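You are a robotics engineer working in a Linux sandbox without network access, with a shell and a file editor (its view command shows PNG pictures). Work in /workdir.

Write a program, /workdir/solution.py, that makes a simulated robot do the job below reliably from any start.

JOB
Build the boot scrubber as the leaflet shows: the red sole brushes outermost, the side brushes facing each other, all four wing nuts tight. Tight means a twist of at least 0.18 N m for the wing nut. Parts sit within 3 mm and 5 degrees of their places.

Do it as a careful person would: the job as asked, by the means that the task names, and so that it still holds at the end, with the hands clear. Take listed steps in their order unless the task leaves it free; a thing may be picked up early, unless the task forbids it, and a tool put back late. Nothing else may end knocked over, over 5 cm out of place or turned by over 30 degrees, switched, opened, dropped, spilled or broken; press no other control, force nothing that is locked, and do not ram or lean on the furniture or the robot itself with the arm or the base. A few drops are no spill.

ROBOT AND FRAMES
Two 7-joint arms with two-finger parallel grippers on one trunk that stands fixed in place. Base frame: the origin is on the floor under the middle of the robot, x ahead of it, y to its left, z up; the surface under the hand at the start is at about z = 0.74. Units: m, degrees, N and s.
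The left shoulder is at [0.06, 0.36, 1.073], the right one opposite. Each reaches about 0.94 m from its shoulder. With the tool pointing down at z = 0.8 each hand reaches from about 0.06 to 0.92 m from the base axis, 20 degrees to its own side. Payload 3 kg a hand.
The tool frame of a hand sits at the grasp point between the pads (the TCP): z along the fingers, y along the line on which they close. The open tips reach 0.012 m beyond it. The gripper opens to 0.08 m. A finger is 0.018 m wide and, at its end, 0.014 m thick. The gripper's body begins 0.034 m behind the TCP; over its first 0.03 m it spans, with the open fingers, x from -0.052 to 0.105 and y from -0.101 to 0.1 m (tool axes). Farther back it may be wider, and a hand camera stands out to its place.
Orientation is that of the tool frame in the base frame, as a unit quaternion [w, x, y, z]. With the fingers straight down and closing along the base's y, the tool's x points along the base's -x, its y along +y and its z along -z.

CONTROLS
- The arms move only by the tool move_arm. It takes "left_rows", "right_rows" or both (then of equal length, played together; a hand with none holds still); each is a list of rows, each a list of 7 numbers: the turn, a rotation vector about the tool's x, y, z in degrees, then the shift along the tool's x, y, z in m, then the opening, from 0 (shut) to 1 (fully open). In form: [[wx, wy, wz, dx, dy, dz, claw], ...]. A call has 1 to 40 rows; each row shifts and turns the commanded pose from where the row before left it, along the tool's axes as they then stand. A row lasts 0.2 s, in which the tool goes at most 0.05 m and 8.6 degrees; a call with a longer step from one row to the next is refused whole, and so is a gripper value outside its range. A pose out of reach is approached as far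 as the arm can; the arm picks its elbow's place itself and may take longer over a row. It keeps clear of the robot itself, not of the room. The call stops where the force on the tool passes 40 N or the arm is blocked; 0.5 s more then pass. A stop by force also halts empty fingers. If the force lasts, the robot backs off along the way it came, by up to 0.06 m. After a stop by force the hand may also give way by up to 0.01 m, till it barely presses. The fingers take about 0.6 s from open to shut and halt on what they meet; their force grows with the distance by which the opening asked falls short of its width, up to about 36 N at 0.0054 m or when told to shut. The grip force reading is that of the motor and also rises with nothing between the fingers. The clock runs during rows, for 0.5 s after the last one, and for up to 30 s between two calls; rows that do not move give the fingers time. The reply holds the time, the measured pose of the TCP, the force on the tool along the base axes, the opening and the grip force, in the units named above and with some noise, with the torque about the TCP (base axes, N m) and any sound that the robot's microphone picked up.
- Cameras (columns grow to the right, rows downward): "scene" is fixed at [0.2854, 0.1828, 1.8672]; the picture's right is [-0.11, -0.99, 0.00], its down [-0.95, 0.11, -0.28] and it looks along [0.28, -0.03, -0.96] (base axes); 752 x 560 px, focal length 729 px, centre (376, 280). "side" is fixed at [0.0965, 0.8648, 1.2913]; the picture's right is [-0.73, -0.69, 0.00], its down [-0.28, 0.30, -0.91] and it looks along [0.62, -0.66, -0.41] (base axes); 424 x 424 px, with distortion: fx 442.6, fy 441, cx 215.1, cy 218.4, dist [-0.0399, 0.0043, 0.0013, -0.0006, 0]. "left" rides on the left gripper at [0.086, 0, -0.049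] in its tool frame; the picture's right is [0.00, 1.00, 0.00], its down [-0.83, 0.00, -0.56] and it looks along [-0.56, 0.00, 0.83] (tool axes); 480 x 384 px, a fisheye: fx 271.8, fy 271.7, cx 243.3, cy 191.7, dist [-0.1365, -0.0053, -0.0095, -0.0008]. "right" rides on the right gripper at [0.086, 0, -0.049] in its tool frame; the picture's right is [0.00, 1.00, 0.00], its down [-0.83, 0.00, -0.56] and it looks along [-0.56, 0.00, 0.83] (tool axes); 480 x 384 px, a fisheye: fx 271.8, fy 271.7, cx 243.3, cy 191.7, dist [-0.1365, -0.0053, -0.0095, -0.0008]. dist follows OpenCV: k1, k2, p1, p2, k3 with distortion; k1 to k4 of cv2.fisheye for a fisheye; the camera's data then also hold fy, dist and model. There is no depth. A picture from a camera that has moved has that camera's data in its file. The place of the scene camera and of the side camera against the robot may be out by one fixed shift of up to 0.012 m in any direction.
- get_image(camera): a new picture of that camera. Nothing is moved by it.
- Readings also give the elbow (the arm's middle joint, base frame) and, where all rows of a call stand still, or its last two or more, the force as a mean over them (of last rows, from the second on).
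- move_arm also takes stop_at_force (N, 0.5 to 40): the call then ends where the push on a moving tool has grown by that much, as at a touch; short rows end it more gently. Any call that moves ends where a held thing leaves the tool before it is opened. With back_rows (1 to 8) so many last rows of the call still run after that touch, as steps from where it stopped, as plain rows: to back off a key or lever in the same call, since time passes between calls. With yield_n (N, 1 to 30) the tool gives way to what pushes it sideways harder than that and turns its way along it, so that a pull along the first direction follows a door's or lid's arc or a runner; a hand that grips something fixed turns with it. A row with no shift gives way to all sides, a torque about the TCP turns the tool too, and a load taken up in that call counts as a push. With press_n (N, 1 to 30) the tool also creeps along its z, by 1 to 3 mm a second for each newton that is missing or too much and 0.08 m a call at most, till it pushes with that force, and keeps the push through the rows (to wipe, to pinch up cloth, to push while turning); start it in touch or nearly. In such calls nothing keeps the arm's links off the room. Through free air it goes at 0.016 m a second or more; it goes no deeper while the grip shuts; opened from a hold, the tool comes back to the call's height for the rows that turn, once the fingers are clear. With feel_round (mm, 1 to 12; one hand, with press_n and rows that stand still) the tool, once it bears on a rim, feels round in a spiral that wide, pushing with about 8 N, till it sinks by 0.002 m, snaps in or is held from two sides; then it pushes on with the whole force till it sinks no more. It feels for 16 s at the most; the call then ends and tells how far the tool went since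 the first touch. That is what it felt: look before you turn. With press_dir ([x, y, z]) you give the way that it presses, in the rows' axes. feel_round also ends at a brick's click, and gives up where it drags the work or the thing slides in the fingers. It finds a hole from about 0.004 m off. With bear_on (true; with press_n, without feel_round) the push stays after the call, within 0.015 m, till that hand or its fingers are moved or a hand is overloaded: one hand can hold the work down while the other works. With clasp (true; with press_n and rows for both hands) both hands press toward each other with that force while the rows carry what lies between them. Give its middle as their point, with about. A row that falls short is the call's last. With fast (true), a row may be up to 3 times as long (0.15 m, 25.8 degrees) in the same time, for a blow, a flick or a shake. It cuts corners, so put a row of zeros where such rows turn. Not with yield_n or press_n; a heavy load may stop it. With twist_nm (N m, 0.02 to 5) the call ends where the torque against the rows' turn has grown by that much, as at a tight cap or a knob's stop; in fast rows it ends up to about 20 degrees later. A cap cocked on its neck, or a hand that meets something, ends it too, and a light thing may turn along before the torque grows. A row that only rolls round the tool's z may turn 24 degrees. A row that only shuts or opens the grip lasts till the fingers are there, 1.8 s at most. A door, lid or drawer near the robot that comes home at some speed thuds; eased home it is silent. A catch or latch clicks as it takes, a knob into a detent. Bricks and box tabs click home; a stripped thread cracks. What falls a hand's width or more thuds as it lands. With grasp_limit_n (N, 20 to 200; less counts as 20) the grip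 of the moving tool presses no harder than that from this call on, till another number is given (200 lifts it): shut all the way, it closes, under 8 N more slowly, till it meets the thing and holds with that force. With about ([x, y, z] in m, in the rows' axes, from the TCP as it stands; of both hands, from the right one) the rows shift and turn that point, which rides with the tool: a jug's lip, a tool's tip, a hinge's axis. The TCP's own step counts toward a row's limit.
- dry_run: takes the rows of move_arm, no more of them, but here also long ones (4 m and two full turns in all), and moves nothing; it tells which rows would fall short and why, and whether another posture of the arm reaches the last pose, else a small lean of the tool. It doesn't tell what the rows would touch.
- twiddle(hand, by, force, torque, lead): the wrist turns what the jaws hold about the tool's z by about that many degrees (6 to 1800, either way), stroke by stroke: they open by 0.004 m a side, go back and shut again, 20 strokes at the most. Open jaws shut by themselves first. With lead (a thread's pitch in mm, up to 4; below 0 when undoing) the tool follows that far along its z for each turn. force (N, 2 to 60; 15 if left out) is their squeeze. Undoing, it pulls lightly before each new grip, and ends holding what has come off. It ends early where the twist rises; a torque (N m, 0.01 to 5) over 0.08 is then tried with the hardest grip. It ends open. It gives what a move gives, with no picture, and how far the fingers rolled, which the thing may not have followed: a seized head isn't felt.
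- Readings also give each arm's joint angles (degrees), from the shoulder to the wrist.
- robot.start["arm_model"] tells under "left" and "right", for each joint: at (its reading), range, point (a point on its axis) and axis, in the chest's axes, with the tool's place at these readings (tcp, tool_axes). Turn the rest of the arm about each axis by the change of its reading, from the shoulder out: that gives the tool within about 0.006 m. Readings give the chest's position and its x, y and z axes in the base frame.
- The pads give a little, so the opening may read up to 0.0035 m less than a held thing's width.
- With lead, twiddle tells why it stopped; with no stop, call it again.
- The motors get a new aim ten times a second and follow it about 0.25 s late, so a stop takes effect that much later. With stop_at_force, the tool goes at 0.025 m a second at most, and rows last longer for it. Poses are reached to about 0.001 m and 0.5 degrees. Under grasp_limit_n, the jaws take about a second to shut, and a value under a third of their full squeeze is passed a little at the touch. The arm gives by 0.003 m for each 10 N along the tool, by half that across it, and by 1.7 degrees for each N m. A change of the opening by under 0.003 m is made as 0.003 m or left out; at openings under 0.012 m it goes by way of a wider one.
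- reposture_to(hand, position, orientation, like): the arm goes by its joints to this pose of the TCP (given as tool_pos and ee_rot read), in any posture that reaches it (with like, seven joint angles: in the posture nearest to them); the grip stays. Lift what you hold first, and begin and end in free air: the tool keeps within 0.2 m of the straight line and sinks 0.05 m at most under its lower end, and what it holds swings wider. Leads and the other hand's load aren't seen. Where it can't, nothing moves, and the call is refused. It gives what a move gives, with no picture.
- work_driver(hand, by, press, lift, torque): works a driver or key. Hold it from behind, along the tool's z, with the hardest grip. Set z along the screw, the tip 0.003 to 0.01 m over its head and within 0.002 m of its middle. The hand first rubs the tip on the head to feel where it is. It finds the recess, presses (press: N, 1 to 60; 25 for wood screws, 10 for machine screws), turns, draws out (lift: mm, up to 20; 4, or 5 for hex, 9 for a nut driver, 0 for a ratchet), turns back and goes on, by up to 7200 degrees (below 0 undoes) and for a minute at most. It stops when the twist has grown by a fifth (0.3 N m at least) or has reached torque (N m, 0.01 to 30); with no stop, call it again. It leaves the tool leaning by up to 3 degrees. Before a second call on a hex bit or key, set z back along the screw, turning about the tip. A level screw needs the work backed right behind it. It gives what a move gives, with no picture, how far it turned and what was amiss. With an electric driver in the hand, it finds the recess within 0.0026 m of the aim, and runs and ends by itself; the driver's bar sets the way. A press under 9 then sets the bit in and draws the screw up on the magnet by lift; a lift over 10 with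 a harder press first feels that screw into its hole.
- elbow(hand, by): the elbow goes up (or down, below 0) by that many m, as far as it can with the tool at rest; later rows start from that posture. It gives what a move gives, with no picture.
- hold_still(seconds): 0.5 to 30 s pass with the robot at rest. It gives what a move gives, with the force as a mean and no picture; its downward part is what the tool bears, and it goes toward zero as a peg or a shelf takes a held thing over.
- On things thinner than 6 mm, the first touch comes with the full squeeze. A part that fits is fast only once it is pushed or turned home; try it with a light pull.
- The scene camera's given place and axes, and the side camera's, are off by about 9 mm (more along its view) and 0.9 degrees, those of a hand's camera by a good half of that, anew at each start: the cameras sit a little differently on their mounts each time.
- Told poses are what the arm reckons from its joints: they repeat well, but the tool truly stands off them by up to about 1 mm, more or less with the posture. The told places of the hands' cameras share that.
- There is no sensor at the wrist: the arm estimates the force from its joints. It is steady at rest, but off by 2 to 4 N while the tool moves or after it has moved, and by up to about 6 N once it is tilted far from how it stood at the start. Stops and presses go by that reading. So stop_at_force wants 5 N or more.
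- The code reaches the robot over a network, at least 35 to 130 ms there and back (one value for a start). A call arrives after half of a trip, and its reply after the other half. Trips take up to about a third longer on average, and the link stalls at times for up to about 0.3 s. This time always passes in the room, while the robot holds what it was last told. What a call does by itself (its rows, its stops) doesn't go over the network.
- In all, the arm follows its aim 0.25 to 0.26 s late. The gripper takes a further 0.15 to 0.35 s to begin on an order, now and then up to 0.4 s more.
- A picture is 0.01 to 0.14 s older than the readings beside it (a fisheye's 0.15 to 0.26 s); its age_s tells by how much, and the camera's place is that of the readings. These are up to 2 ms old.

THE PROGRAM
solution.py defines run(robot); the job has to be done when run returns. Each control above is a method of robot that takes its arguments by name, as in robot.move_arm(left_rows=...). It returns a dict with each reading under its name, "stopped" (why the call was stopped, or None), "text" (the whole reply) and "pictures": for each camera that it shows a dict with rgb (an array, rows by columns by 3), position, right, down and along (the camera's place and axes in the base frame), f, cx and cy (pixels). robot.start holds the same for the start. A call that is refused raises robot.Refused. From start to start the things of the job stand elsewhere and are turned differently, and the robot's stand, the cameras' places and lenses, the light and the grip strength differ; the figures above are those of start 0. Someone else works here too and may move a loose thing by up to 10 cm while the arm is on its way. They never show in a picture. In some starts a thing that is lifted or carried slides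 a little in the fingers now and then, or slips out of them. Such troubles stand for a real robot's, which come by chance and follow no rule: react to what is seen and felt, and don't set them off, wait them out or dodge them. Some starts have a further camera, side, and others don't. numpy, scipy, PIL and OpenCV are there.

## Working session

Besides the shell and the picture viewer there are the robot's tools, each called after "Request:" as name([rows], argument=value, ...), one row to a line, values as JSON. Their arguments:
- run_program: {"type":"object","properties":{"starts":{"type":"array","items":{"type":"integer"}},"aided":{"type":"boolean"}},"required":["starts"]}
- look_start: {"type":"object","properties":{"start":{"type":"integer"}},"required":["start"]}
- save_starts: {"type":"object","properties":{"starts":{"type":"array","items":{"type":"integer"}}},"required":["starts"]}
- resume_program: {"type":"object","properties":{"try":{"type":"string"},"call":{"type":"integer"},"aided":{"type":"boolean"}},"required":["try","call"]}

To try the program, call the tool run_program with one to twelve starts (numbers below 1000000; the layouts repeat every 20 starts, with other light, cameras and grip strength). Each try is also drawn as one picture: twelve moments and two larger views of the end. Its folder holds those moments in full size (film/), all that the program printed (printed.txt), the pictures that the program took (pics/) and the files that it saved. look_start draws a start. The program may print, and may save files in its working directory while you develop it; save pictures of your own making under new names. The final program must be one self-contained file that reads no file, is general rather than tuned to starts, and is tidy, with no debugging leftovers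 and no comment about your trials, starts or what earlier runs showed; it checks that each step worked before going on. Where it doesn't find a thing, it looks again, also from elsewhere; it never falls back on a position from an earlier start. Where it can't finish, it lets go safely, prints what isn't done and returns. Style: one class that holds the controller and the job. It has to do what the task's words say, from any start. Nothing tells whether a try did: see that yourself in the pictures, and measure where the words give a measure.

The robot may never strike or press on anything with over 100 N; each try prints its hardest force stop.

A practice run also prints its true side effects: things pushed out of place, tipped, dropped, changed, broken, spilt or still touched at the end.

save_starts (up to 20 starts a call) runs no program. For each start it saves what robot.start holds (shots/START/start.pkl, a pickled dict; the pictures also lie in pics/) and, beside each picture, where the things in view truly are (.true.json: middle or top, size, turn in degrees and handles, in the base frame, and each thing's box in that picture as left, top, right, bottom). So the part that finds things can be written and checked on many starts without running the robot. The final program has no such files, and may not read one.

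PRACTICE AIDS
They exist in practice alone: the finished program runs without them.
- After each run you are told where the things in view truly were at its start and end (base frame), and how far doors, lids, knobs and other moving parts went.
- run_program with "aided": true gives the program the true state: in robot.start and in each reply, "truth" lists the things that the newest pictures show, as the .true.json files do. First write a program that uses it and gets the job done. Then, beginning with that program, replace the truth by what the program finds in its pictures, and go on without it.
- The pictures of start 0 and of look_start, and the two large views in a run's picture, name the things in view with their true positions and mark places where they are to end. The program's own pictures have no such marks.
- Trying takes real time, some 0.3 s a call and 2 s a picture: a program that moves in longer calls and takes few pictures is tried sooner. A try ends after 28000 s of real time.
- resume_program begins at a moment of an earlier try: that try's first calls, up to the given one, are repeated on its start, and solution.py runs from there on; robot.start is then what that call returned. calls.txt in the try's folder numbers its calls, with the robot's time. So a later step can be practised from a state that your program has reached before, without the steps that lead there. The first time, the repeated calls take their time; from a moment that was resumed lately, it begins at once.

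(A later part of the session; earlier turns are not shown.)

```bash
cd /workdir; cat src/k_motion.py
```

```text
# ---------------------------------------------------------------- the controller and the job

SIDES = {"left": 1, "right": -1}
OTHER = {"left": "right", "right": "left"}
CARRYING_HEIGHT = 0.91
PARKED_JOINTS = [-27, -30, 0, 155, 0, 60, -27]
AROUND_WINGS = 0.046
TIGHT = 0.3
TRIES = 8


class Scrubber:
    """The controller of both arms and the job that they do. A step that fails raises RuntimeError."""

    def __init__(self, robot):
        self.robot, self.troubles = robot, (RuntimeError, robot.Refused)
        self.reading = robot.start
        chest = pose(robot.start["chest position"], np.transpose(robot.start["chest axes"]))
        self.shoulder = {hand: apply(chest, np.array(robot.start["arm_model"][hand]["point"][0])) for hand in HANDS}
        self.biases = {hand: [] for hand in HANDS}
        self.aim = {hand: self.tool(hand) for hand in HANDS}
        self.opening = {hand: OPENING for hand in HANDS}
        self.mount = {hand: NOMINAL_MOUNT for hand in HANDS}
        self.held = {hand: None for hand in HANDS}
        self.wood = {}
        self.ground, self.table = TABLE, None
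        self.base, self.base_seen_by = None, None
        self.scenery, self.loose, self.fitted = [], [], []
        self.surveys, self.surveyed = 0, False
        self.failed_grips, self.false_finds = [], []

    # ------------------------------------------------------------ the arms

    def tool(self, hand):
        """The measured pose of the tool, in the same reckoning as its camera's pictures."""
        w, x, y, z = self.reading[hand + "_ee_rot"]
        bias = np.mean(self.biases[hand] or [0 * Z], axis=0)
        return pose(self.reading[hand + "_tool_pos"] + bias, Rotation.from_quat([x, y, z, w]).as_matrix())

    def width(self, hand):
        return self.reading[hand + "_width"]

    def azimuth(self, hand, point):
        return heading(point - self.shoulder[hand])

    def yaw_and_lean(self, hand, tool):
        """The tool's yaw, wound as the wrist can take it, and its lean from straight down."""
        x, y, z, w = Rotation.from_matrix(tool[:3, :3] @ DOWN[:3, :3].T).as_quat()
        middle = self.azimuth(hand, tool[:3, 3]) + WRIST_MIDDLE[hand]
        yaw = middle + (np.degrees(2 * np.arctan2(z, w)) - middle + 180) % 360 - 180
        return yaw, 2 * np.arctan2(np.hypot(x, y), np.hypot(z, w)) * unit(np.array([w * x + z * y, w * y - z * x, 0]))

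    def spare_reach(self, hand, tool):
        """How much further the arm could stretch at this pose."""
        flange = tool[:3, 3] - WRIST_BACK * tool[:3, 2] - self.shoulder[hand]
        along = flange @ tool[:3, 2]
        return ARM_LENGTH - np.hypot(along, np.linalg.norm(flange - along * tool[:3, 2]) - WRIST_ASIDE)

    def strain(self, hand, tool):
        """The cost of a pose for an arm: it grows towards the arm's limits and is infinite beyond them."""
        spare = self.spare_reach(hand, tool)
        if spare < 4 * MM:
            return np.inf
        yaw, lean = self.yaw_and_lean(hand, tool)
        yaw -= self.azimuth(hand, tool[:3, 3])
        wind = WRIST_RANGE - abs(yaw - WRIST_MIDDLE[hand])
        crossed = max(0, -SIDES[hand] * tool[1, 3] - 0.05)
        return np.inf if wind < 8 else (200 * max(0, 0.03 - spare) + max(0, 40 - wind) / 10 + abs(yaw) / 180
                                        + np.linalg.norm(lean) + 10 * crossed)

    def poses_along(self, hand, goals, step=0.045, swing=8.0):
        """The aim and the poses, so many m and degrees apart, that lead from it through the goals."""
        poses = [self.aim[hand]]
        for goal in goals:
            start = poses[-1]
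            (yaw0, lean0), (yaw1, lean1) = self.yaw_and_lean(hand, start), self.yaw_and_lean(hand, goal)
            turned = abs(yaw1 - yaw0) + np.degrees(np.linalg.norm(lean1 - lean0))
            count = int(np.ceil(max(distance(start, goal) / step, turned / swing) - 1e-6))
            poses += [pose(start[:3, 3] + t * (goal[:3, 3] - start[:3, 3])) @ turn(Z, yaw0 + t * (yaw1 - yaw0))
                      @ nudge([0, 0, 0, *(lean0 + t * (lean1 - lean0))]) @ DOWN for t in np.arange(1, count + 1) / count]
        return poses

    def rows(self, hand, poses):
        claw = min(1.0, self.opening[hand] / OPENING)
        return [[*map(float, rotation_vector(a, b)), *map(float, (inverse(a) @ b)[:3, 3]), claw] for a, b in zip(poses, poses[1:])]

    def play(self, hand, poses, **options):
        """Runs the rows from the aim through the poses, and tells whether a touch or a twist ended them."""
        for first in range(0, len(poses) - 1, 40):
            part = poses[first:first + 41]
            self.reading = self.robot.move_arm(**{hand + "_rows": self.rows(hand, part)}, **options)
            short = any("out of reach" in key for key in self.reading)
            halted = self.reading["stopped"] or short
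            self.aim[hand] = self.tool(hand) if halted or "press_n" in options else part[-1]
            if self.held[hand] and self.width(hand) < 3 * MM:
                raise RuntimeError(f"the {self.held[hand].kind} slipped out of the {hand} hand")
            if short or halted and not options:
                raise RuntimeError(f"the {hand} arm fell short of its aim ({self.reading['stopped'] or 'out of reach'})")
            if halted:
                return True
        return False

    def move(self, hand, *goals, **pace):
        """Moves through free air and comes to rest; what the arm is then off is taken into the aim."""
        poses = self.poses_along(hand, goals, **pace)
        self.play(hand, poses + poses[-1:] * 2)
        aim, tool = self.aim[hand], self.tool(hand)
        gain = 1.0 if distance(aim, tool) > 1.5 * MM or angle(aim, tool) > 1 else 0.3
        self.aim[hand] = aim @ nudge(gain * np.array([*(inverse(aim) @ tool)[:3, 3], *np.radians(rotation_vector(aim, tool))]))

    def feel_towards(self, hand, goal, force=8):
        """Moves slowly till the goal or a touch, and tells how far from the goal it ended."""
        touched = self.play(hand, self.poses_along(hand, [goal], 3 * MM), stop_at_force=force)
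        return distance(self.aim[hand], goal) if touched else 0.0

    def set_fingers(self, hand, opening):
        self.opening[hand] = opening
        self.play(hand, [self.aim[hand]] * 2)

    def can_move(self, hand, *goals):
        rows = self.rows(hand, self.poses_along(hand, goals, 0.2, 40))
        return not rows or "fall short" not in self.robot.dry_run(**{hand + "_rows": rows})["text"]

    def outer_points(self, hand):
        """Points on the hand and on what it holds, in the tool's frame."""
        held, opening = self.held[hand], round(max(self.width(hand), self.opening[hand]) / MM)
        points = hand_points(opening, opening)
        return np.vstack([points, apply(held.pose, np.vstack([held.model.points, held.model.corners]))]) if held else points

    def route(self, hand, goal):
        """The stations on a clear way to a goal: straight, or else up, across as far back as is needed, and down."""
        heights, points = widened(self.heights(), 12), self.outer_points(hand)

        def is_clear(poses):
            swept = apply(np.array(poses), points)
            return (swept[..., 2] > heights[cells(swept)] + 12 * MM).all()

        if not self.held[hand] and is_clear(self.poses_along(hand, [goal], 0.015, 5)):
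            return [goal]
        for back, height in product((0, 0.05, 0.1, 0.16, 0.24), (CARRYING_HEIGHT, CARRYING_HEIGHT + 0.05)):
            start, end = (shift(z=max(0, height - tool[2, 3])) @ tool for tool in (self.aim[hand], goal))
            limit = max(start[0, 3], end[0, 3]) - back
            stations = [start, *(shift(x=min(0, limit - tool[0, 3])) @ tool for tool in (start, end)), end]
            if is_clear(self.poses_along(hand, stations, 0.015, 5)[len(self.poses_along(hand, [start], 0.015, 5)) - 1:]):
                break
        return [*stations, goal]

    def travel(self, hand, goal):
        self.move(hand, *self.route(hand, goal))

    def winding(self, hand):
        """How far the shoulder has wound up, in degrees."""
        return abs(self.reading[hand + "_joint angles"][2])

    def park(self, hand):
        """Takes a hand out of the way and unwinds its shoulder there."""
        place = shift(0.33, SIDES[hand] * 0.5, 1.05) @ DOWN
        if distance(self.aim[hand], place) > 0.02:
            self.travel(hand, place)
        if self.winding(hand) > 15:
            with suppress(self.robot.Refused):
                self.reading = self.robot.reposture_to(hand=hand, position=self.reading[hand + "_tool_pos"],
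                                                       orientation=self.reading[hand + "_ee_rot"], like=PARKED_JOINTS)
                self.aim[hand] = self.tool(hand)

    def get_ready(self, hand):
        """Makes room for a hand to work, with its arm unwound and its fingers, if they are empty, out of its camera's way."""
        self.park(OTHER[hand])
        if self.winding(hand) > 40:
            self.park(hand)
        if not self.held[hand]:
            self.opening[hand] = OPENING

    # ------------------------------------------------------------ looking

    def assembly(self):
        return [self.base] + [thing_at(part.kind, self.base.pose @ part.pose) for part in self.fitted] if self.base else []

    def things(self):
        return self.assembly() + self.scenery + self.loose

    def heights(self, left_out=()):
        return height_map([thing for thing in self.things() if all(thing is not other for other in left_out)], self.ground)

    def look(self, hand):
        """A new view from a hand that stands still."""
        view = make_view(self.robot.get_image(camera=hand)["pictures"][hand], self.mount[hand], self.width(hand))
        before = self.tool(hand)
        self.biases[hand].append(view.tool[:3, 3] - self.reading[hand + "_tool_pos"])
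        self.aim[hand] = pose(self.tool(hand)[:3, 3] - before[:3, 3]) @ self.aim[hand]
        if self.held[hand]:
            view.held = [(self.held[hand].model.solids, view.tool @ self.held[hand].pose)]
        if hand in self.wood:
            read_colours(view, self.wood[hand])
        return view

    def viewpoint(self, hand, target, back, swing):
        """A tool pose in reach that shows a point from that far, swung so many degrees from the arm's own direction."""
        for pitch in (0, -5, -10):
            attitude = turn(Z, self.azimuth(hand, target) - SIDES[hand] * swing) @ turn(Y, pitch) @ DOWN
            camera = attitude @ NOMINAL_MOUNT @ turn(X, 7)
            tool = pose(target - back * camera[:3, 2] - camera[:3, 3]) @ attitude
            if self.spare_reach(hand, tool) > 0.015:
                break
        while self.spare_reach(hand, tool) < 0.015:
            tool = pose(0.005 * unit(self.shoulder[hand] - tool[:3, 3])) @ tool
        return tool

    def look_at(self, hand, thing, back, swings):
        """A view of a thing with the first of these swings, and from about so far, that is clear and unhidden."""
        heights, points = widened(self.heights(), 12), self.outer_points(hand)
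        target, surface = middle_of(thing), apply(thing.pose, thing.model.patches[:100:3, :3])
        blockers = [] if thing is self.base else solids_of(neighbours(thing, self.things()))
        options = []
        for (rank, swing), further in product(enumerate(swings), (0, 0.03, 0.06, 0.12)):
            tool = self.viewpoint(hand, target, back + further, swing)
            eye, swept = (tool @ NOMINAL_MOUNT)[:3, 3], apply(tool, points)
            hidden = sum(hidden_by(solids, apply(inverse(where), eye), apply(inverse(where), surface + MM * Z)).mean() for solids, where in blockers)
            touching = (swept[:, 2] < heights[cells(swept)] + 12 * MM).any()
            options.append((rank + 30 * further + 15 * hidden + 100 * touching, tool))
        self.travel(hand, min(options, key=lambda option: option[0])[1])
        return self.look(hand)

    def look_around(self, hand, thing, back):
        """Two views of a thing from different sides."""
        self.get_ready(hand)
        return [self.look_at(hand, thing, back, swings) for swings in ((0, -20, 20), (75, -75, 100))]

    def scan(self, hand):
        """Views of the hand's half of the table, from other places than the last time."""
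        ahead, inward, height, yaw = ((0, 0, 1.02, 0), (0.04, 0.06, 0.97, 20), (-0.05, -0.05, 1.05, -20))[self.surveys % 3]
        self.get_ready(hand)
        views = []
        for x, y in ((0.42, 0.44), (0.70, 0.44), (0.70, 0.13), (0.42, 0.13)):
            self.travel(hand, shift(x + ahead, SIDES[hand] * (y - inward), height) @ turn(Z, SIDES[hand] * yaw) @ turn(Y, 8) @ DOWN)
            views.append(self.look(hand))
        return views

    def find_base(self, views):
        spot = spot_base(views)
        if self.base and angle(spot, self.base.pose) > 90:
            spot = spot @ turn(Z, 180)
        found = fit_base(views, spot, self.fitted)
        if found.merit < 0.25:
            raise RuntimeError("the base is not to be seen")
        self.base, self.base_seen_by = found, None

    def calibrate_cameras(self, scans):
        """Finds how each camera truly sits on its hand, from views of the base and of the hand's own fingers."""
        fingers = {}
        for hand, views in scans.items():
            fingers[hand] = Record(**{**vars(views[0]), "gradient": gradient_of(np.mean([view.rgb for view in views], axis=0))})
            self.mount[hand] = mount_from_fingers(fingers[hand])
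            self.wood[hand] = np.median([wood_colour(view.rgb) for view in views], axis=0)
            for view in views:
                view.camera = view.tool @ self.mount[hand]
                read_colours(view, self.wood[hand])
        self.find_base(scans["left"] + scans["right"])
        for hand in ("right", "left"):
            self.get_ready(hand)
            views = scans[hand] + [self.look_at(hand, self.base, 0.26, [swing]) for swing in (-75, 0, 75)]
            self.mount[hand], self.base.pose = calibrate(views, fingers[hand], self.mount[hand], self.base.pose)
            for view in views:
                view.camera = view.tool @ self.mount[hand]
            if edge_support(views, self.base.model, self.base.pose) < 0.4:
                self.wood = {}
                raise RuntimeError(f"the {hand} camera's pictures of the base do not agree")

    def survey(self):
        """Looks over the whole table and finds everything on it anew."""
        scans = {hand: self.scan(hand) for hand in HANDS}
        views = scans["left"] + scans["right"]
        self.surveys += 1
        if self.wood and self.base:
            self.find_base(views)
        else:
            self.calibrate_cameras(scans)
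        self.table = table_top(views)
        self.scenery, self.loose = sorted_out(views, self.base, self.assembly()[1:], self.table, 0.36 if self.surveys == 1 else 0.28)
        self.ground = cloth_heights(views, self.things(), self.table)
        self.surveyed = True

    def measure_base(self, hand):
        """Takes the base's pose anew with the hand that is to work on it, and gives the views."""
        views = self.look_around(hand, self.base, 0.25)
        found = fit_base(views, self.base.pose, self.fitted, neighbours(self.base, self.loose))
        self.note("base", hand, show(inverse(self.base.pose) @ found.pose), found.merit)
        if found.merit < 0.35:
            raise RuntimeError("the base is not where it was")
        self.base, self.base_seen_by = found, hand
        if all(part.kind in (YELLOW, RED) for part in self.fitted):
            self.check_sole_brushes(views)
        return views

    def sight_at(self, views, kind, seat):
        """The part as the views show it at or above a seat."""
        model, blockers = SHAPES[kind], solids_of(thing for thing in self.assembly() if distance(thing.pose, seat) > 7 * MM)
        stiffness = springs((2, 2, 4), (1, 2, 2) if is_long(kind) else (1, 1, 15), seat)
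        starts = (seat, slid(views, model, shift(z=0.01) @ seat, Z, 0.014, blockers))
        fits = [judged(views, kind, refine(views, model, start, stiffness, (3, 2, 1, 1), blockers), blockers, credit)
                for start, credit in zip(starts, (1, 0.9))]
        self.note("sight", kind, *[(round(f.merit, 2), show(inverse(seat) @ f.pose)) for f in fits])
        return max(fits, key=merit_of)

    def check_sole_brushes(self, views):
        """Makes sure that the sole brushes, which nothing holds down yet, are still in their slots."""
        for part in self.fitted:
            found = self.sight_at(views, part.kind, self.base.pose @ part.pose)
            if found.merit < 0.3 or not is_at(found, self.base.pose @ part.place):
                self.fitted = [other for other in self.fitted if other is not part]
                raise RuntimeError(f"a {part.kind} has left its slot")

    def inspect(self, hand, thing):
        """Takes a loose part's pose anew from close by, and gives the views."""
        views = self.look_around(hand, thing, 0.2 if is_long(thing.kind) else 0.16)
        found = fit_again(views, thing, neighbours(thing, self.things()), 15 * MM)
        self.note("inspect", thing.kind, found.merit, show(found.pose), "moved", distance(found.pose, thing.pose) / MM)
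        if found.merit < 0.38:
            self.false_finds.append(middle_of(thing))
            raise RuntimeError(f"the {thing.kind} is not where it was")
        thing.pose = found.pose
        return views

    def check_hold(self, hand):
        """Looks at the part in the hand, takes up where it has slid to, if it has, and gives the view."""
        view, held = self.look(hand), self.held[hand]
        expected, stiffness = view.tool @ held.pose, springs((3, 0.1, 3), (0.1, 5, 0.1), view.tool)
        views = [Record(**{**vars(view), "held": []})]
        fits = [refine(views, held.model, expected, stiffness, reaches) for reaches in ((2, 1, 1), (12, 8, 5, 3, 2, 1, 1))]
        near, far = (judged(views, held.kind, placed) for placed in fits)
        found = far if far.merit > 1.1 * near.merit else near
        self.note("hold", held.kind, near.merit, far.merit, show(inverse(view.tool) @ found.pose @ inverse(held.pose)))
        if np.linalg.norm(middle_of(found) - apply(expected, held.model.middle)) > 2 * MM or angle(found.pose, expected) > (1.5 if is_long(held.kind) else 5):
            held.pose = inverse(view.tool) @ found.pose
        return view
```

```bash
cd /workdir; sed -n 1,420p src/m_job.py
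```

```text
    # ------------------------------------------------------------ planning

    def cost_at(self, hand, tool, maps, width, slacks=SLACKS):
        """The cost of having the hand here around something so many mm wide, and the best opening for it."""
        cost = self.strain(hand, tool)
        if cost == np.inf:
            return cost, None
        cost += 15 * sum(distance(tool, failed) < 8 * MM and angle(tool, failed) < 15 for failed in self.failed_grips)
        options = []
        for slack, price in slacks:
            opening = min(width + slack, 80)
            options.append((cost + price + crowding(maps, apply(tool, hand_points(opening, width))), opening * MM))
            if options[-1][0] == cost + price:
                break
        return min(options)

    def plan_fitting(self, hand, grip, place, maps):
        """The best way to bring a part in this grip to its place: its seat, how far above that to let go, and the opening."""
        held, best = grip.held, Record(cost=np.inf)
        if held.pose[2, 2] > (-0.99 if held.kind == NUT else -0.9) or held.kind == NUT and grip.width > 15:
            return best
        if is_long(held.kind):
            spins = [symmetry for symmetry in held.model.symmetries if symmetry[2, 2] > 0]
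        elif held.kind == NUT:
            spins = [turn(Z, self.stroke_start(hand, place) - heading((self.base.pose @ place @ inverse(held.pose) @ inverse(DOWN))[:3, 0]))]
        else:
            spins = [turn(Z, degrees) for degrees in range(0, 360, 30)]
        falls = {YELLOW: (0, 3), RED: (0, 3), NUT: (4,)}.get(held.kind, (0, 5, 10, 15, 20, 25, 30, 40))
        for spin in spins:
            tool = self.base.pose @ place @ spin @ inverse(held.pose)
            for fall in falls:
                if 0.1 * fall + self.strain(hand, tool) >= best.cost:
                    break
                cost, opening = self.cost_at(hand, shift(z=fall * MM) @ tool, maps, grip.width, ((10, 0), (6, 0.5), (4, 1)))
                if cost + 0.1 * fall < best.cost:
                    best = Record(cost=cost + 0.1 * fall, seat=place @ spin, fall=fall * MM, opening=opening, tool=tool)
        return best

    def plan_ending(self, hand, grip, thing, place, maps):
        """The cost of what follows a grip, and the fitting if the part can go straight to its place."""
        fitting = self.plan_fitting(hand, grip, place, maps) if place is not None else Record(cost=np.inf)
        aside = 25 + landing(grip.held, grip.width)[0]
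        if tilt_of(thing) > 45 and can_pass_over(grip.held):
            aside = 30
        return (fitting.cost, fitting) if fitting.cost < aside else (aside, None)

    def plan(self, thing, place, hands=HANDS):
        """The cheapest way to pick a thing up for its place, or with no place just to set it aside."""
        maps, endings = room_maps(self.heights([thing])), {}
        best = Record(cost=np.inf, thing=thing, hand=self.nearest_hand(thing), fitting=None, tight=True)
        cheapest_ending = 0 if tilt_of(thing) < 45 and place is not None else 25
        for grip in grips(thing):
            if grip.cost + cheapest_ending + 2 >= best.cost:
                break
            for hand in hands:
                key = hand, grip.width, (grip.held.pose[:3, 2:].round(4) + 0.0).tobytes()
                if key not in endings and self.spare_reach(hand, grip.tool) > 0:
                    endings[key] = self.plan_ending(hand, grip, thing, place, maps)
                cost, fitting = endings.get(key, (np.inf, None))
                if grip.cost + cost < best.cost:
                    price, opening = self.cost_at(hand, grip.tool, maps, grip.width)
                    if grip.cost + cost + price < best.cost:
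                        best = Record(cost=grip.cost + cost + price, thing=thing, hand=hand, grip=grip, opening=opening, fitting=fitting,
                                      tight=price - self.strain(hand, grip.tool) > 11)
        if best.fitting:
            best.fitting.seat = inverse(self.base.pose) @ best.fitting.tool @ best.grip.held.pose
        return best

    def nearest_hand(self, thing):
        return min(HANDS, key=lambda hand: np.linalg.norm(middle_of(thing) - self.shoulder[hand]))

    def doubts(self, thing):
        return sum(np.linalg.norm(middle_of(thing) - point) < 12 * MM for point in self.false_finds)

    def choose(self, kind, place):
        """The plan for the next pick: of whatever lies on the base, or else of the handiest part of this kind."""
        strays = [thing for thing in self.loose if not self.doubts(thing)
                  and (np.abs(apply(inverse(self.base.pose), middle_of(thing))[:2]) < self.base.model.size[:2] / 2).all()]
        plans = [plan for plan in (self.plan(thing, place if thing.kind == kind else None) for thing in strays) if plan.cost < np.inf]
        plans = plans or [self.plan(thing, place) for thing in self.loose if thing.kind == kind]
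        if not plans:
            raise RuntimeError(f"no {kind} is to be seen")
        return min(plans, key=lambda plan: min(plan.cost, 99) + 100 * self.doubts(plan.thing))

    # ------------------------------------------------------------ handling parts

    def close_on(self, hand, held, width):
        self.set_fingers(hand, 0)
        if abs(self.width(hand) - (width - 1) * MM) > 3 * MM:
            self.set_fingers(hand, min(OPENING, self.width(hand) + 0.01))
            raise RuntimeError(f"the {hand} hand did not close on the {held.kind} as it should")
        self.held[hand] = held

    def release(self, hand, opening):
        self.held[hand] = None
        self.set_fingers(hand, opening)

    def rise(self, hand, height):
        """Goes straight up out of a tight place."""
        if self.feel_towards(hand, shift(z=height) @ self.aim[hand], 20):
            raise RuntimeError(f"the {hand} hand is caught")

    def pick(self, plan, views):
        hand, thing, tool = plan.hand, plan.thing, plan.grip.tool
        above = apply(thing.pose, thing.model.corners)[:, 2].max() + 0.025 - tool[2, 3]
        self.failed_grips.append(tool)
        if not self.can_move(hand, *self.route(hand, shift(z=above) @ tool), tool):
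            raise RuntimeError(f"the {hand} arm cannot take the {thing.kind} that way")
        self.opening[hand] = plan.opening
        self.travel(hand, shift(z=above) @ tool)
        last, blockers = self.look(hand), solids_of(neighbours(thing, self.things()))
        placed = refine([*views, last], thing.model, thing.pose, springs((2, 2, 0.05), (0.05, 0.05, 2)), (2, 1), blockers)
        merit = judged([last], thing.kind, placed, blockers).merit
        self.note("last look", merit, show(placed @ inverse(thing.pose) @ pose(thing.pose[:3, 3]) - pose(thing.pose[:3, 3]) + np.eye(4)))
        if merit < 0.25:
            raise RuntimeError(f"the {thing.kind} has moved")
        tool = placed @ inverse(thing.pose) @ tool
        if self.feel_towards(hand, tool) > 2 * MM:
            raise RuntimeError(f"something is in the way of the fingers at the {thing.kind}")
        off = (inverse(self.tool(hand)) @ tool)[:3, 3] * [1, 0, 1]
        self.close_on(hand, thing_at(thing.kind, pose(off) @ plan.grip.held.pose), plan.grip.width)
        self.loose = [other for other in self.loose if other is not thing]
        self.rise(hand, 0.02)
        self.failed_grips.pop()

    def lay_down(self, hand):
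        """Sets the held part on a free spot of the table, as upright as the grip allows."""
        held, width, heights = self.held[hand], round(self.width(hand) / MM), self.heights()
        maps, landed = room_maps(heights), landing(held, width)[1]
        room = cv2.distanceTransform(((heights < TABLE + MM) & self.table).astype(np.uint8), cv2.DIST_L2, 3)[::20, ::20].ravel() * MM
        spots = map_points(heights, 20).reshape(-1, 3)
        costs = 10 * np.linalg.norm(spots[:, :2] - [0.44, SIDES[hand] * 0.25], axis=1) + 300 * np.maximum(0, held.model.size.max() / 2 + 0.06 - room)
        tools = [(costs[k], pose(spots[k]) @ turn(Z, yaw) @ landed) for k in np.argsort(costs)[:30] for yaw in range(0, 360, 30)]
        tools = [(cost + self.cost_at(hand, tool, maps, width, [(20, 0)])[0], tool) for cost, tool in tools]
        for cost, tool in sorted(tools, key=lambda option: option[0])[:20]:
            if cost < np.inf and self.can_move(hand, *self.route(hand, shift(z=0.015) @ tool), tool):
                break
        else:
            raise RuntimeError(f"there is no room to set the {held.kind} down")
        self.travel(hand, shift(z=0.015) @ tool)
        self.feel_towards(hand, tool, 6)
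        placed = tipped(held.model, self.tool(hand) @ held.pose, Z)
        self.release(hand, min(OPENING, (width + 20) * MM))
        self.loose.append(thing_at(held.kind, shift(z=TABLE - lowest(held.model, placed)) @ placed))
        self.rise(hand, 0.02)

    def set_aside_a_neighbour(self, thing):
        """Takes away a loose part that crowds this one, and tells whether there was one to take."""
        for other in sorted(neighbours(thing, self.loose), key=lambda other: gap_between(thing, other)):
            if gap_between(thing, other) < 0.03:
                plan = self.plan(other, None)
                if not plan.tight:
                    views = self.inspect(plan.hand, other)
                    plan = self.plan(other, None, [plan.hand])
                if not plan.tight:
                    self.pick(plan, views)
                    self.lay_down(plan.hand)
                    return True
        return False

    def push_free(self, hand, thing):
        """Pushes a part that no grip can take away from what it lies against, with the side of the shut fingers."""
        heights, corners, middle = self.heights([thing]), apply(thing.pose, thing.model.corners), middle_of(thing)
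        maps, around, options = room_maps(heights), widened(heights, 15), [(np.inf, None, None)]
        for way, floor, yaw in product(circle(0, 0, 0, 1), (TABLE, MAT_TOP), (0, 180)):
            behind = ((middle - corners) @ way).max() + 13 * MM
            start = pose([*(middle - behind * way)[:2], floor + FINGER_TIP + 2.2 * MM]) @ turn(Z, heading(way) + yaw) @ DOWN
            swept = corners + np.linspace(0, 0.03, 7)[:, None, None] * way
            blocked = heights[cells(swept)] > swept[..., 2] + 3 * MM
            if corners[:, 2].max() > floor + 4.5 * MM and (blocked <= blocked[0]).all() and not blocked[-1].any():
                cost = sum(self.cost_at(hand, pose(part * way) @ start, maps, 0, [(0, 0)])[0] for part in (0, 0.02, 0.04))
                options.append((cost + 30 * (around[cells(swept[-1])] > corners[:, 2].min() + 3 * MM).mean(), start, way))
        cost, start, way = min(options, key=lambda option: option[0])
        self.note("push", cost, way)
        if cost == np.inf:
            self.false_finds.append(middle)
            raise RuntimeError(f"no hand gets at the {thing.kind}")
        self.failed_grips.append(start)
        self.opening[hand] = 0
        self.travel(hand, shift(z=0.025) @ start)
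        if self.feel_towards(hand, start) > 2 * MM:
            raise RuntimeError(f"something is in the way of the fingers at the {thing.kind}")
        self.feel_towards(hand, pose(0.04 * way) @ start)
        thing.pose = pose(0.03 * way) @ thing.pose
        self.rise(hand, 0.025)

    def pass_over(self, giver):
        """Hands a long part to the other hand, which takes it from a quarter turn nearer its top."""
        taker, held = OTHER[giver], self.held[giver]
        along, up, closing = held.pose[:3, :3].round()
        up = up * np.sign(up[2] + 0.1 * up[1])
        sides = [unit(Z + SIDES[hand] * Y) for hand in (taker, giver)]
        attitude = np.column_stack([*sides, np.cross(*sides)]) @ np.array([up, -closing, np.cross(closing, up)])
        placed = pose((0.48, 0, 0.98), attitude) @ pose(-held.model.middle)
        holds = [hold_on(held.kind, up, side * closing, 0.104 + middle_of(held)[0], depth=8) for side in (1, -1)]
        hold = min(holds, key=lambda hold: hold[:3, 0] @ along)
        width = round(held.model.size @ np.abs(closing) / MM)
        self.travel(giver, placed @ inverse(held.pose))
        self.check_hold(giver)
        placed = self.tool(giver) @ held.pose
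        self.opening[taker] = min(OPENING, (width + 24) * MM)
        self.move(taker, placed @ hold @ shift(z=-0.2), placed @ hold @ shift(z=-0.06))
        placed = refine([self.look(taker)], held.model, placed, springs((2, 2, 0.2), (0.1, 0.1, 0.1), self.aim[taker]), (6, 4, 2, 1))
        try:
            if self.feel_towards(taker, placed @ hold) > 2 * MM:
                raise RuntimeError(f"the {taker} hand cannot reach around the {held.kind}")
            self.close_on(taker, thing_at(held.kind, inverse(hold)), width)
            self.release(giver, min(OPENING, self.width(giver) + 0.025))
        finally:
            free = giver if self.held[taker] else taker
            self.move(free, self.aim[free] @ shift(z=-0.2))
        self.park(giver)
        self.check_hold(taker)

    def insert(self, hand, fitting):
        """Lowers the held part into its slot or over its studs, feeling for the way in where it stands on the rim."""
        held = self.held[hand]
        rim = (RIB_TOP if held.kind in (YELLOW, RED) else STUD_TOP) - fitting.seat[2, 3]
        entered = max(rim - 8 * MM, (rim + fitting.fall) / 2)

        def tool(height):
            return shift(z=height) @ self.base.pose @ fitting.seat @ inverse(held.pose)

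        def height():
            return self.tool(hand)[2, 3] - tool(0)[2, 3]

        for spiral in (3, 5, 5):
            if self.base_seen_by != hand:
                self.measure_base(hand)
            self.travel(hand, tool(rim + 0.025))
            view = self.check_hold(hand)
            seen = refine([view], self.base.model, self.base.pose, springs((2, 2, 0.01), (0.01, 0.01, 1)), blockers=solids_of(self.assembly()[1:]))
            support = edge_support([view], self.base.model, seen, solids_of(self.assembly()[1:]))
            self.note("hover", support, show(inverse(view.tool) @ seen @ fitting.seat @ inverse(inverse(view.tool) @ self.base.pose @ fitting.seat)))
            if support > 0.25 and distance(seen @ fitting.seat, self.base.pose @ fitting.seat) < 2.5 * MM:
                self.move(hand, tool(rim + 4 * MM), step=0.01)
                self.feel_towards(hand, tool(fitting.fall), 7)
                self.note("lowered", height() / MM, "rim", rim / MM, "fall", fitting.fall / MM)
                if height() > entered:
                    before = self.tool(hand)
                    self.play(hand, [self.aim[hand]] * 4, press_n=9, feel_round=spiral)
                    self.note("felt", height() / MM, show(inverse(before) @ self.tool(hand)))
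                if height() < entered:
                    break
                self.rise(hand, 0.02)
            self.base_seen_by = None
        else:
            raise RuntimeError(f"the {held.kind} does not go in")
        if height() > fitting.fall + 2 * MM and held.kind != NUT:
            self.feel_towards(hand, shift(z=fitting.fall - height()) @ self.aim[hand], 12)
        self.note("let go at", height() / MM)
        self.release(hand, fitting.opening)
        self.rise(hand, 0.025)

    def accept(self, thing, place):
        """Counts a part as fitted if it sits at the place, and tells whether it does."""
        if not is_at(thing, self.base.pose @ place):
            return False
        local = inverse(place) @ inverse(self.base.pose) @ upright(thing)
        seat = place @ shift(z=min(local[2, 3], THREAD)) @ turn(Z, heading(local[:3, 0])) if thing.kind == NUT else place
        self.fitted.append(Record(kind=thing.kind, place=place, pose=seat, tightened=0))
        self.loose = [other for other in self.loose if other is not thing]
        return True

    # ------------------------------------------------------------ the steps

    def install(self, kind, place):
        """Fits a part of this kind, by way of the table where it has to be turned over or gripped anew."""
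        for _ in range(7):
            if any(self.accept(thing, place) for thing in self.loose if thing.kind == kind and thing.merit > 0.45):
                return
            plan = self.choose(kind, place)
            hand, thing = plan.hand, plan.thing
            if plan.fitting and self.base_seen_by != hand:
                self.measure_base(hand)
            views = self.inspect(hand, thing)
            if thing.kind == kind and self.accept(thing, place):
                return
            plan = self.plan(thing, place if thing.kind == kind else None, [hand])
            if plan.tight and self.set_aside_a_neighbour(thing):
                continue
            if plan.cost == np.inf:
                self.push_free(hand, thing)
                continue
            self.note("plan", hand, plan.cost, plan.grip.cost, show(plan.grip.held.pose), plan.opening, plan.fitting and (plan.fitting.cost, plan.fitting.fall, plan.fitting.opening))
            self.pick(plan, views)
            if plan.fitting:
                self.insert(hand, plan.fitting)
                seat = shift(z=(kind == NUT) * THREAD) @ plan.fitting.seat
                found = self.sight_at(self.measure_base(hand), kind, self.base.pose @ seat)
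                if found.merit < 0.3 or not self.accept(found, place):
                    raise RuntimeError(f"the {kind} does not sit at its place")
                return
            if tilt_of(thing) > 45 and can_pass_over(self.held[hand]):
                self.pass_over(hand)
                hand = OTHER[hand]
            self.lay_down(hand)
        raise RuntimeError(f"no grip brings a {kind} to its place")

    def stroke_start(self, hand, place):
        """The tool's yaw over a stud from which the wrist can make half a turn with room to spare."""
        return self.azimuth(hand, (self.base.pose @ place)[:3, 3]) + WRIST_MIDDLE[hand] + 90

    def tighten(self, nut):
        """Runs a wing nut down in half turns, then lets the wrist draw it tight."""
        def tool(yaw):
            return pose((self.base.pose @ nut.pose)[:3, 3] + (FINGER_TIP + 4 * MM) * Z) @ turn(Z, yaw) @ DOWN

        def wound_back():
            return tool(start + 30 - (start + 30 - heading((self.base.pose @ nut.pose)[:3, 0])) % 180)

        def follow_fingers(fall):
            height, yaw = max(0, nut.pose[2, 3] - nut.place[2, 3] - fall), heading((inverse(self.base.pose) @ self.aim[hand])[:3, 0])
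            nut.pose = nut.place @ shift(z=height) @ turn(Z, yaw)
            self.set_fingers(hand, AROUND_WINGS)

        hand = min(HANDS, key=lambda hand: self.strain(hand, tool(self.stroke_start(hand, nut.place))) + 3 * (hand != self.base_seen_by))
        self.get_ready(hand)
        if self.base_seen_by != hand:
            self.measure_base(hand)
        start = self.stroke_start(hand, nut.place)
        self.opening[hand] = AROUND_WINGS
        self.travel(hand, shift(z=0.025) @ wound_back())
        if self.feel_towards(hand, wound_back()) > 2 * MM:
            raise RuntimeError("something is in the way of the fingers at the wing nut")
        while nut.pose[2, 3] > nut.place[2, 3] + PITCH / 4:
            self.close_on(hand, None, 14)
            met = self.play(hand, self.poses_along(hand, [shift(z=-PITCH / 2) @ tool(start - 180)], swing=22.5), twist_nm=0.5)
            follow_fingers(THREAD if met else PITCH / 2)
            self.move(hand, wound_back(), swing=22.5)
        for _ in range(8):
            self.reading = self.robot.twiddle(hand=hand, by=720, lead=PITCH / MM, torque=TIGHT)
            self.aim[hand], tight = self.tool(hand), "torque asked for" in (self.reading["stopped"] or "")
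            self.note("twiddle", self.reading["stopped"], self.reading["fingers rolled"], self.reading["strokes"])
            follow_fingers(THREAD)
            if tight:
                break
            self.move(hand, wound_back(), swing=22.5)
        self.rise(hand, 0.025)
        views = self.measure_base(hand)
        found = max((self.sight_at(views, NUT, self.base.pose @ nut.pose @ turn(Z, yaw)) for yaw in (0, 20, 40, -20)), key=merit_of)
        local = inverse(nut.place) @ inverse(self.base.pose) @ found.pose
        nut.pose = nut.place @ turn(Z, heading(local[:3, 0]))
        if not tight or local[2, 3] > 3.5 * MM:
            raise RuntimeError("a wing nut is not tight")
        nut.tightened += 1

    def place_for_base(self):
        """The nearest shift of the base after which both arms reach its studs and the leaflet is out of their way."""
        rim = apply(self.base.pose, self.base.model.points[self.base.model.points[:, 2] < 2 * MM])
        in_way = widened((self.heights([self.base]) > TABLE + 2 * MM).astype(np.uint8), 4) | ~self.table
        tall = widened(height_map(self.scenery), 60)
        options = []
        for dx, dy in product(np.arange(0, -0.26, -0.01), np.arange(-0.12, 0.125, 0.01)):
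            tools = [shift(dx, dy) @ self.base.pose @ place @ DOWN for place in PLACES[NUT]]
            short = max(0, 0.025 - min(self.spare_reach(hand, tool) for hand in HANDS for tool in tools))
            swept = rim + np.linspace(0.05, 1, 20)[:, None, None] * [dx, dy, 0]
            met = (in_way[cells(swept)] > in_way[cells(rim)]).mean()
            near = (tall[cells(swept[-1])] > TABLE + 0.02).any()
            options.append((np.hypot(dx, dy) + abs(dy) + 20 * short + 50 * met + 0.2 * near, dx, dy))
        return shift(*min(options)[1:])

    def fetch_base(self):
        """Slides the base into the reach of both arms, with the fingers spread between its ribs."""
        move = self.place_for_base()
        self.note("fetch", show(move))
        if np.linalg.norm(move[:3, 3]) < 0.015:
            return
        maps = room_maps(self.heights())
        tools = [self.base.pose @ shift(z=0.028) @ turn(Z, yaw) @ DOWN @ turn(Y, pitch) for yaw in (90, -90) for pitch in (0, 12, -12)]
        hand, tool = min(product(HANDS, tools), key=lambda option: self.cost_at(*option, maps, 56, [(4, 0)])[0] + self.strain(option[0], move @ option[1]))
        grip = inverse(self.base.pose) @ tool
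        if self.base_seen_by != hand:
            self.measure_base(hand)
        tool = self.base.pose @ grip
        self.opening[hand] = 0.06
        self.travel(hand, shift(z=0.015) @ tool)
        if self.feel_towards(hand, tool) > 2 * MM:
            raise RuntimeError("something is in the way of the fingers at the base")
        self.set_fingers(hand, OPENING)
        self.play(hand, self.poses_along(hand, [move @ tool], 8 * MM))
        self.set_fingers(hand, 0.06)
        self.base.pose = self.tool(hand) @ inverse(grip)
        self.base.pose = pose([*self.base.pose[:2, 3], TABLE]) @ turn(Z, heading(self.base.pose[:3, 0]))
        self.rise(hand, 0.02)
        self.measure_base(hand)

    def let_go(self):
        """Leaves both hands empty and above everything, setting down what they still hold."""
        for hand in HANDS:
            if self.held[hand] and self.width(hand) > 3 * MM:
                with suppress(*self.troubles):
                    self.lay_down(hand)
            with suppress(*self.troubles):
                if self.held[hand]:
                    self.release(hand, min(OPENING, self.width(hand) + 0.01))
                if self.aim[hand][2, 3] < CARRYING_HEIGHT - 0.01:
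                    self.move(hand, shift(z=CARRYING_HEIGHT - self.aim[hand][2, 3]) @ self.aim[hand], step=0.02)

    def steps_left(self):
        """The leaflet's steps that are still to do, in their order: what each is, and what does it."""
        steps = []
        for kind, places in PLACES.items():
            for place in places:
                part = next((part for part in self.fitted if part.place is place), None)
                if not part:
                    steps.append((f"fit a {kind}", partial(self.install, kind, place)))
                if kind == NUT and not (part and part.tightened):
                    steps.append((f"tighten a {kind}", partial(self.tighten, part)))
        return steps + [(f"check that a {NUT} has stayed tight", partial(self.tighten, part))
                        for part in self.fitted if part.kind == NUT and part.tightened < 2]

    def build(self):
        """Works through the steps; after a failure it empties the hands, looks over the table and tries again."""
        failures = 0
        for _ in range(12 * TRIES):
            try:
                if not self.surveyed:
                    self.survey()
```

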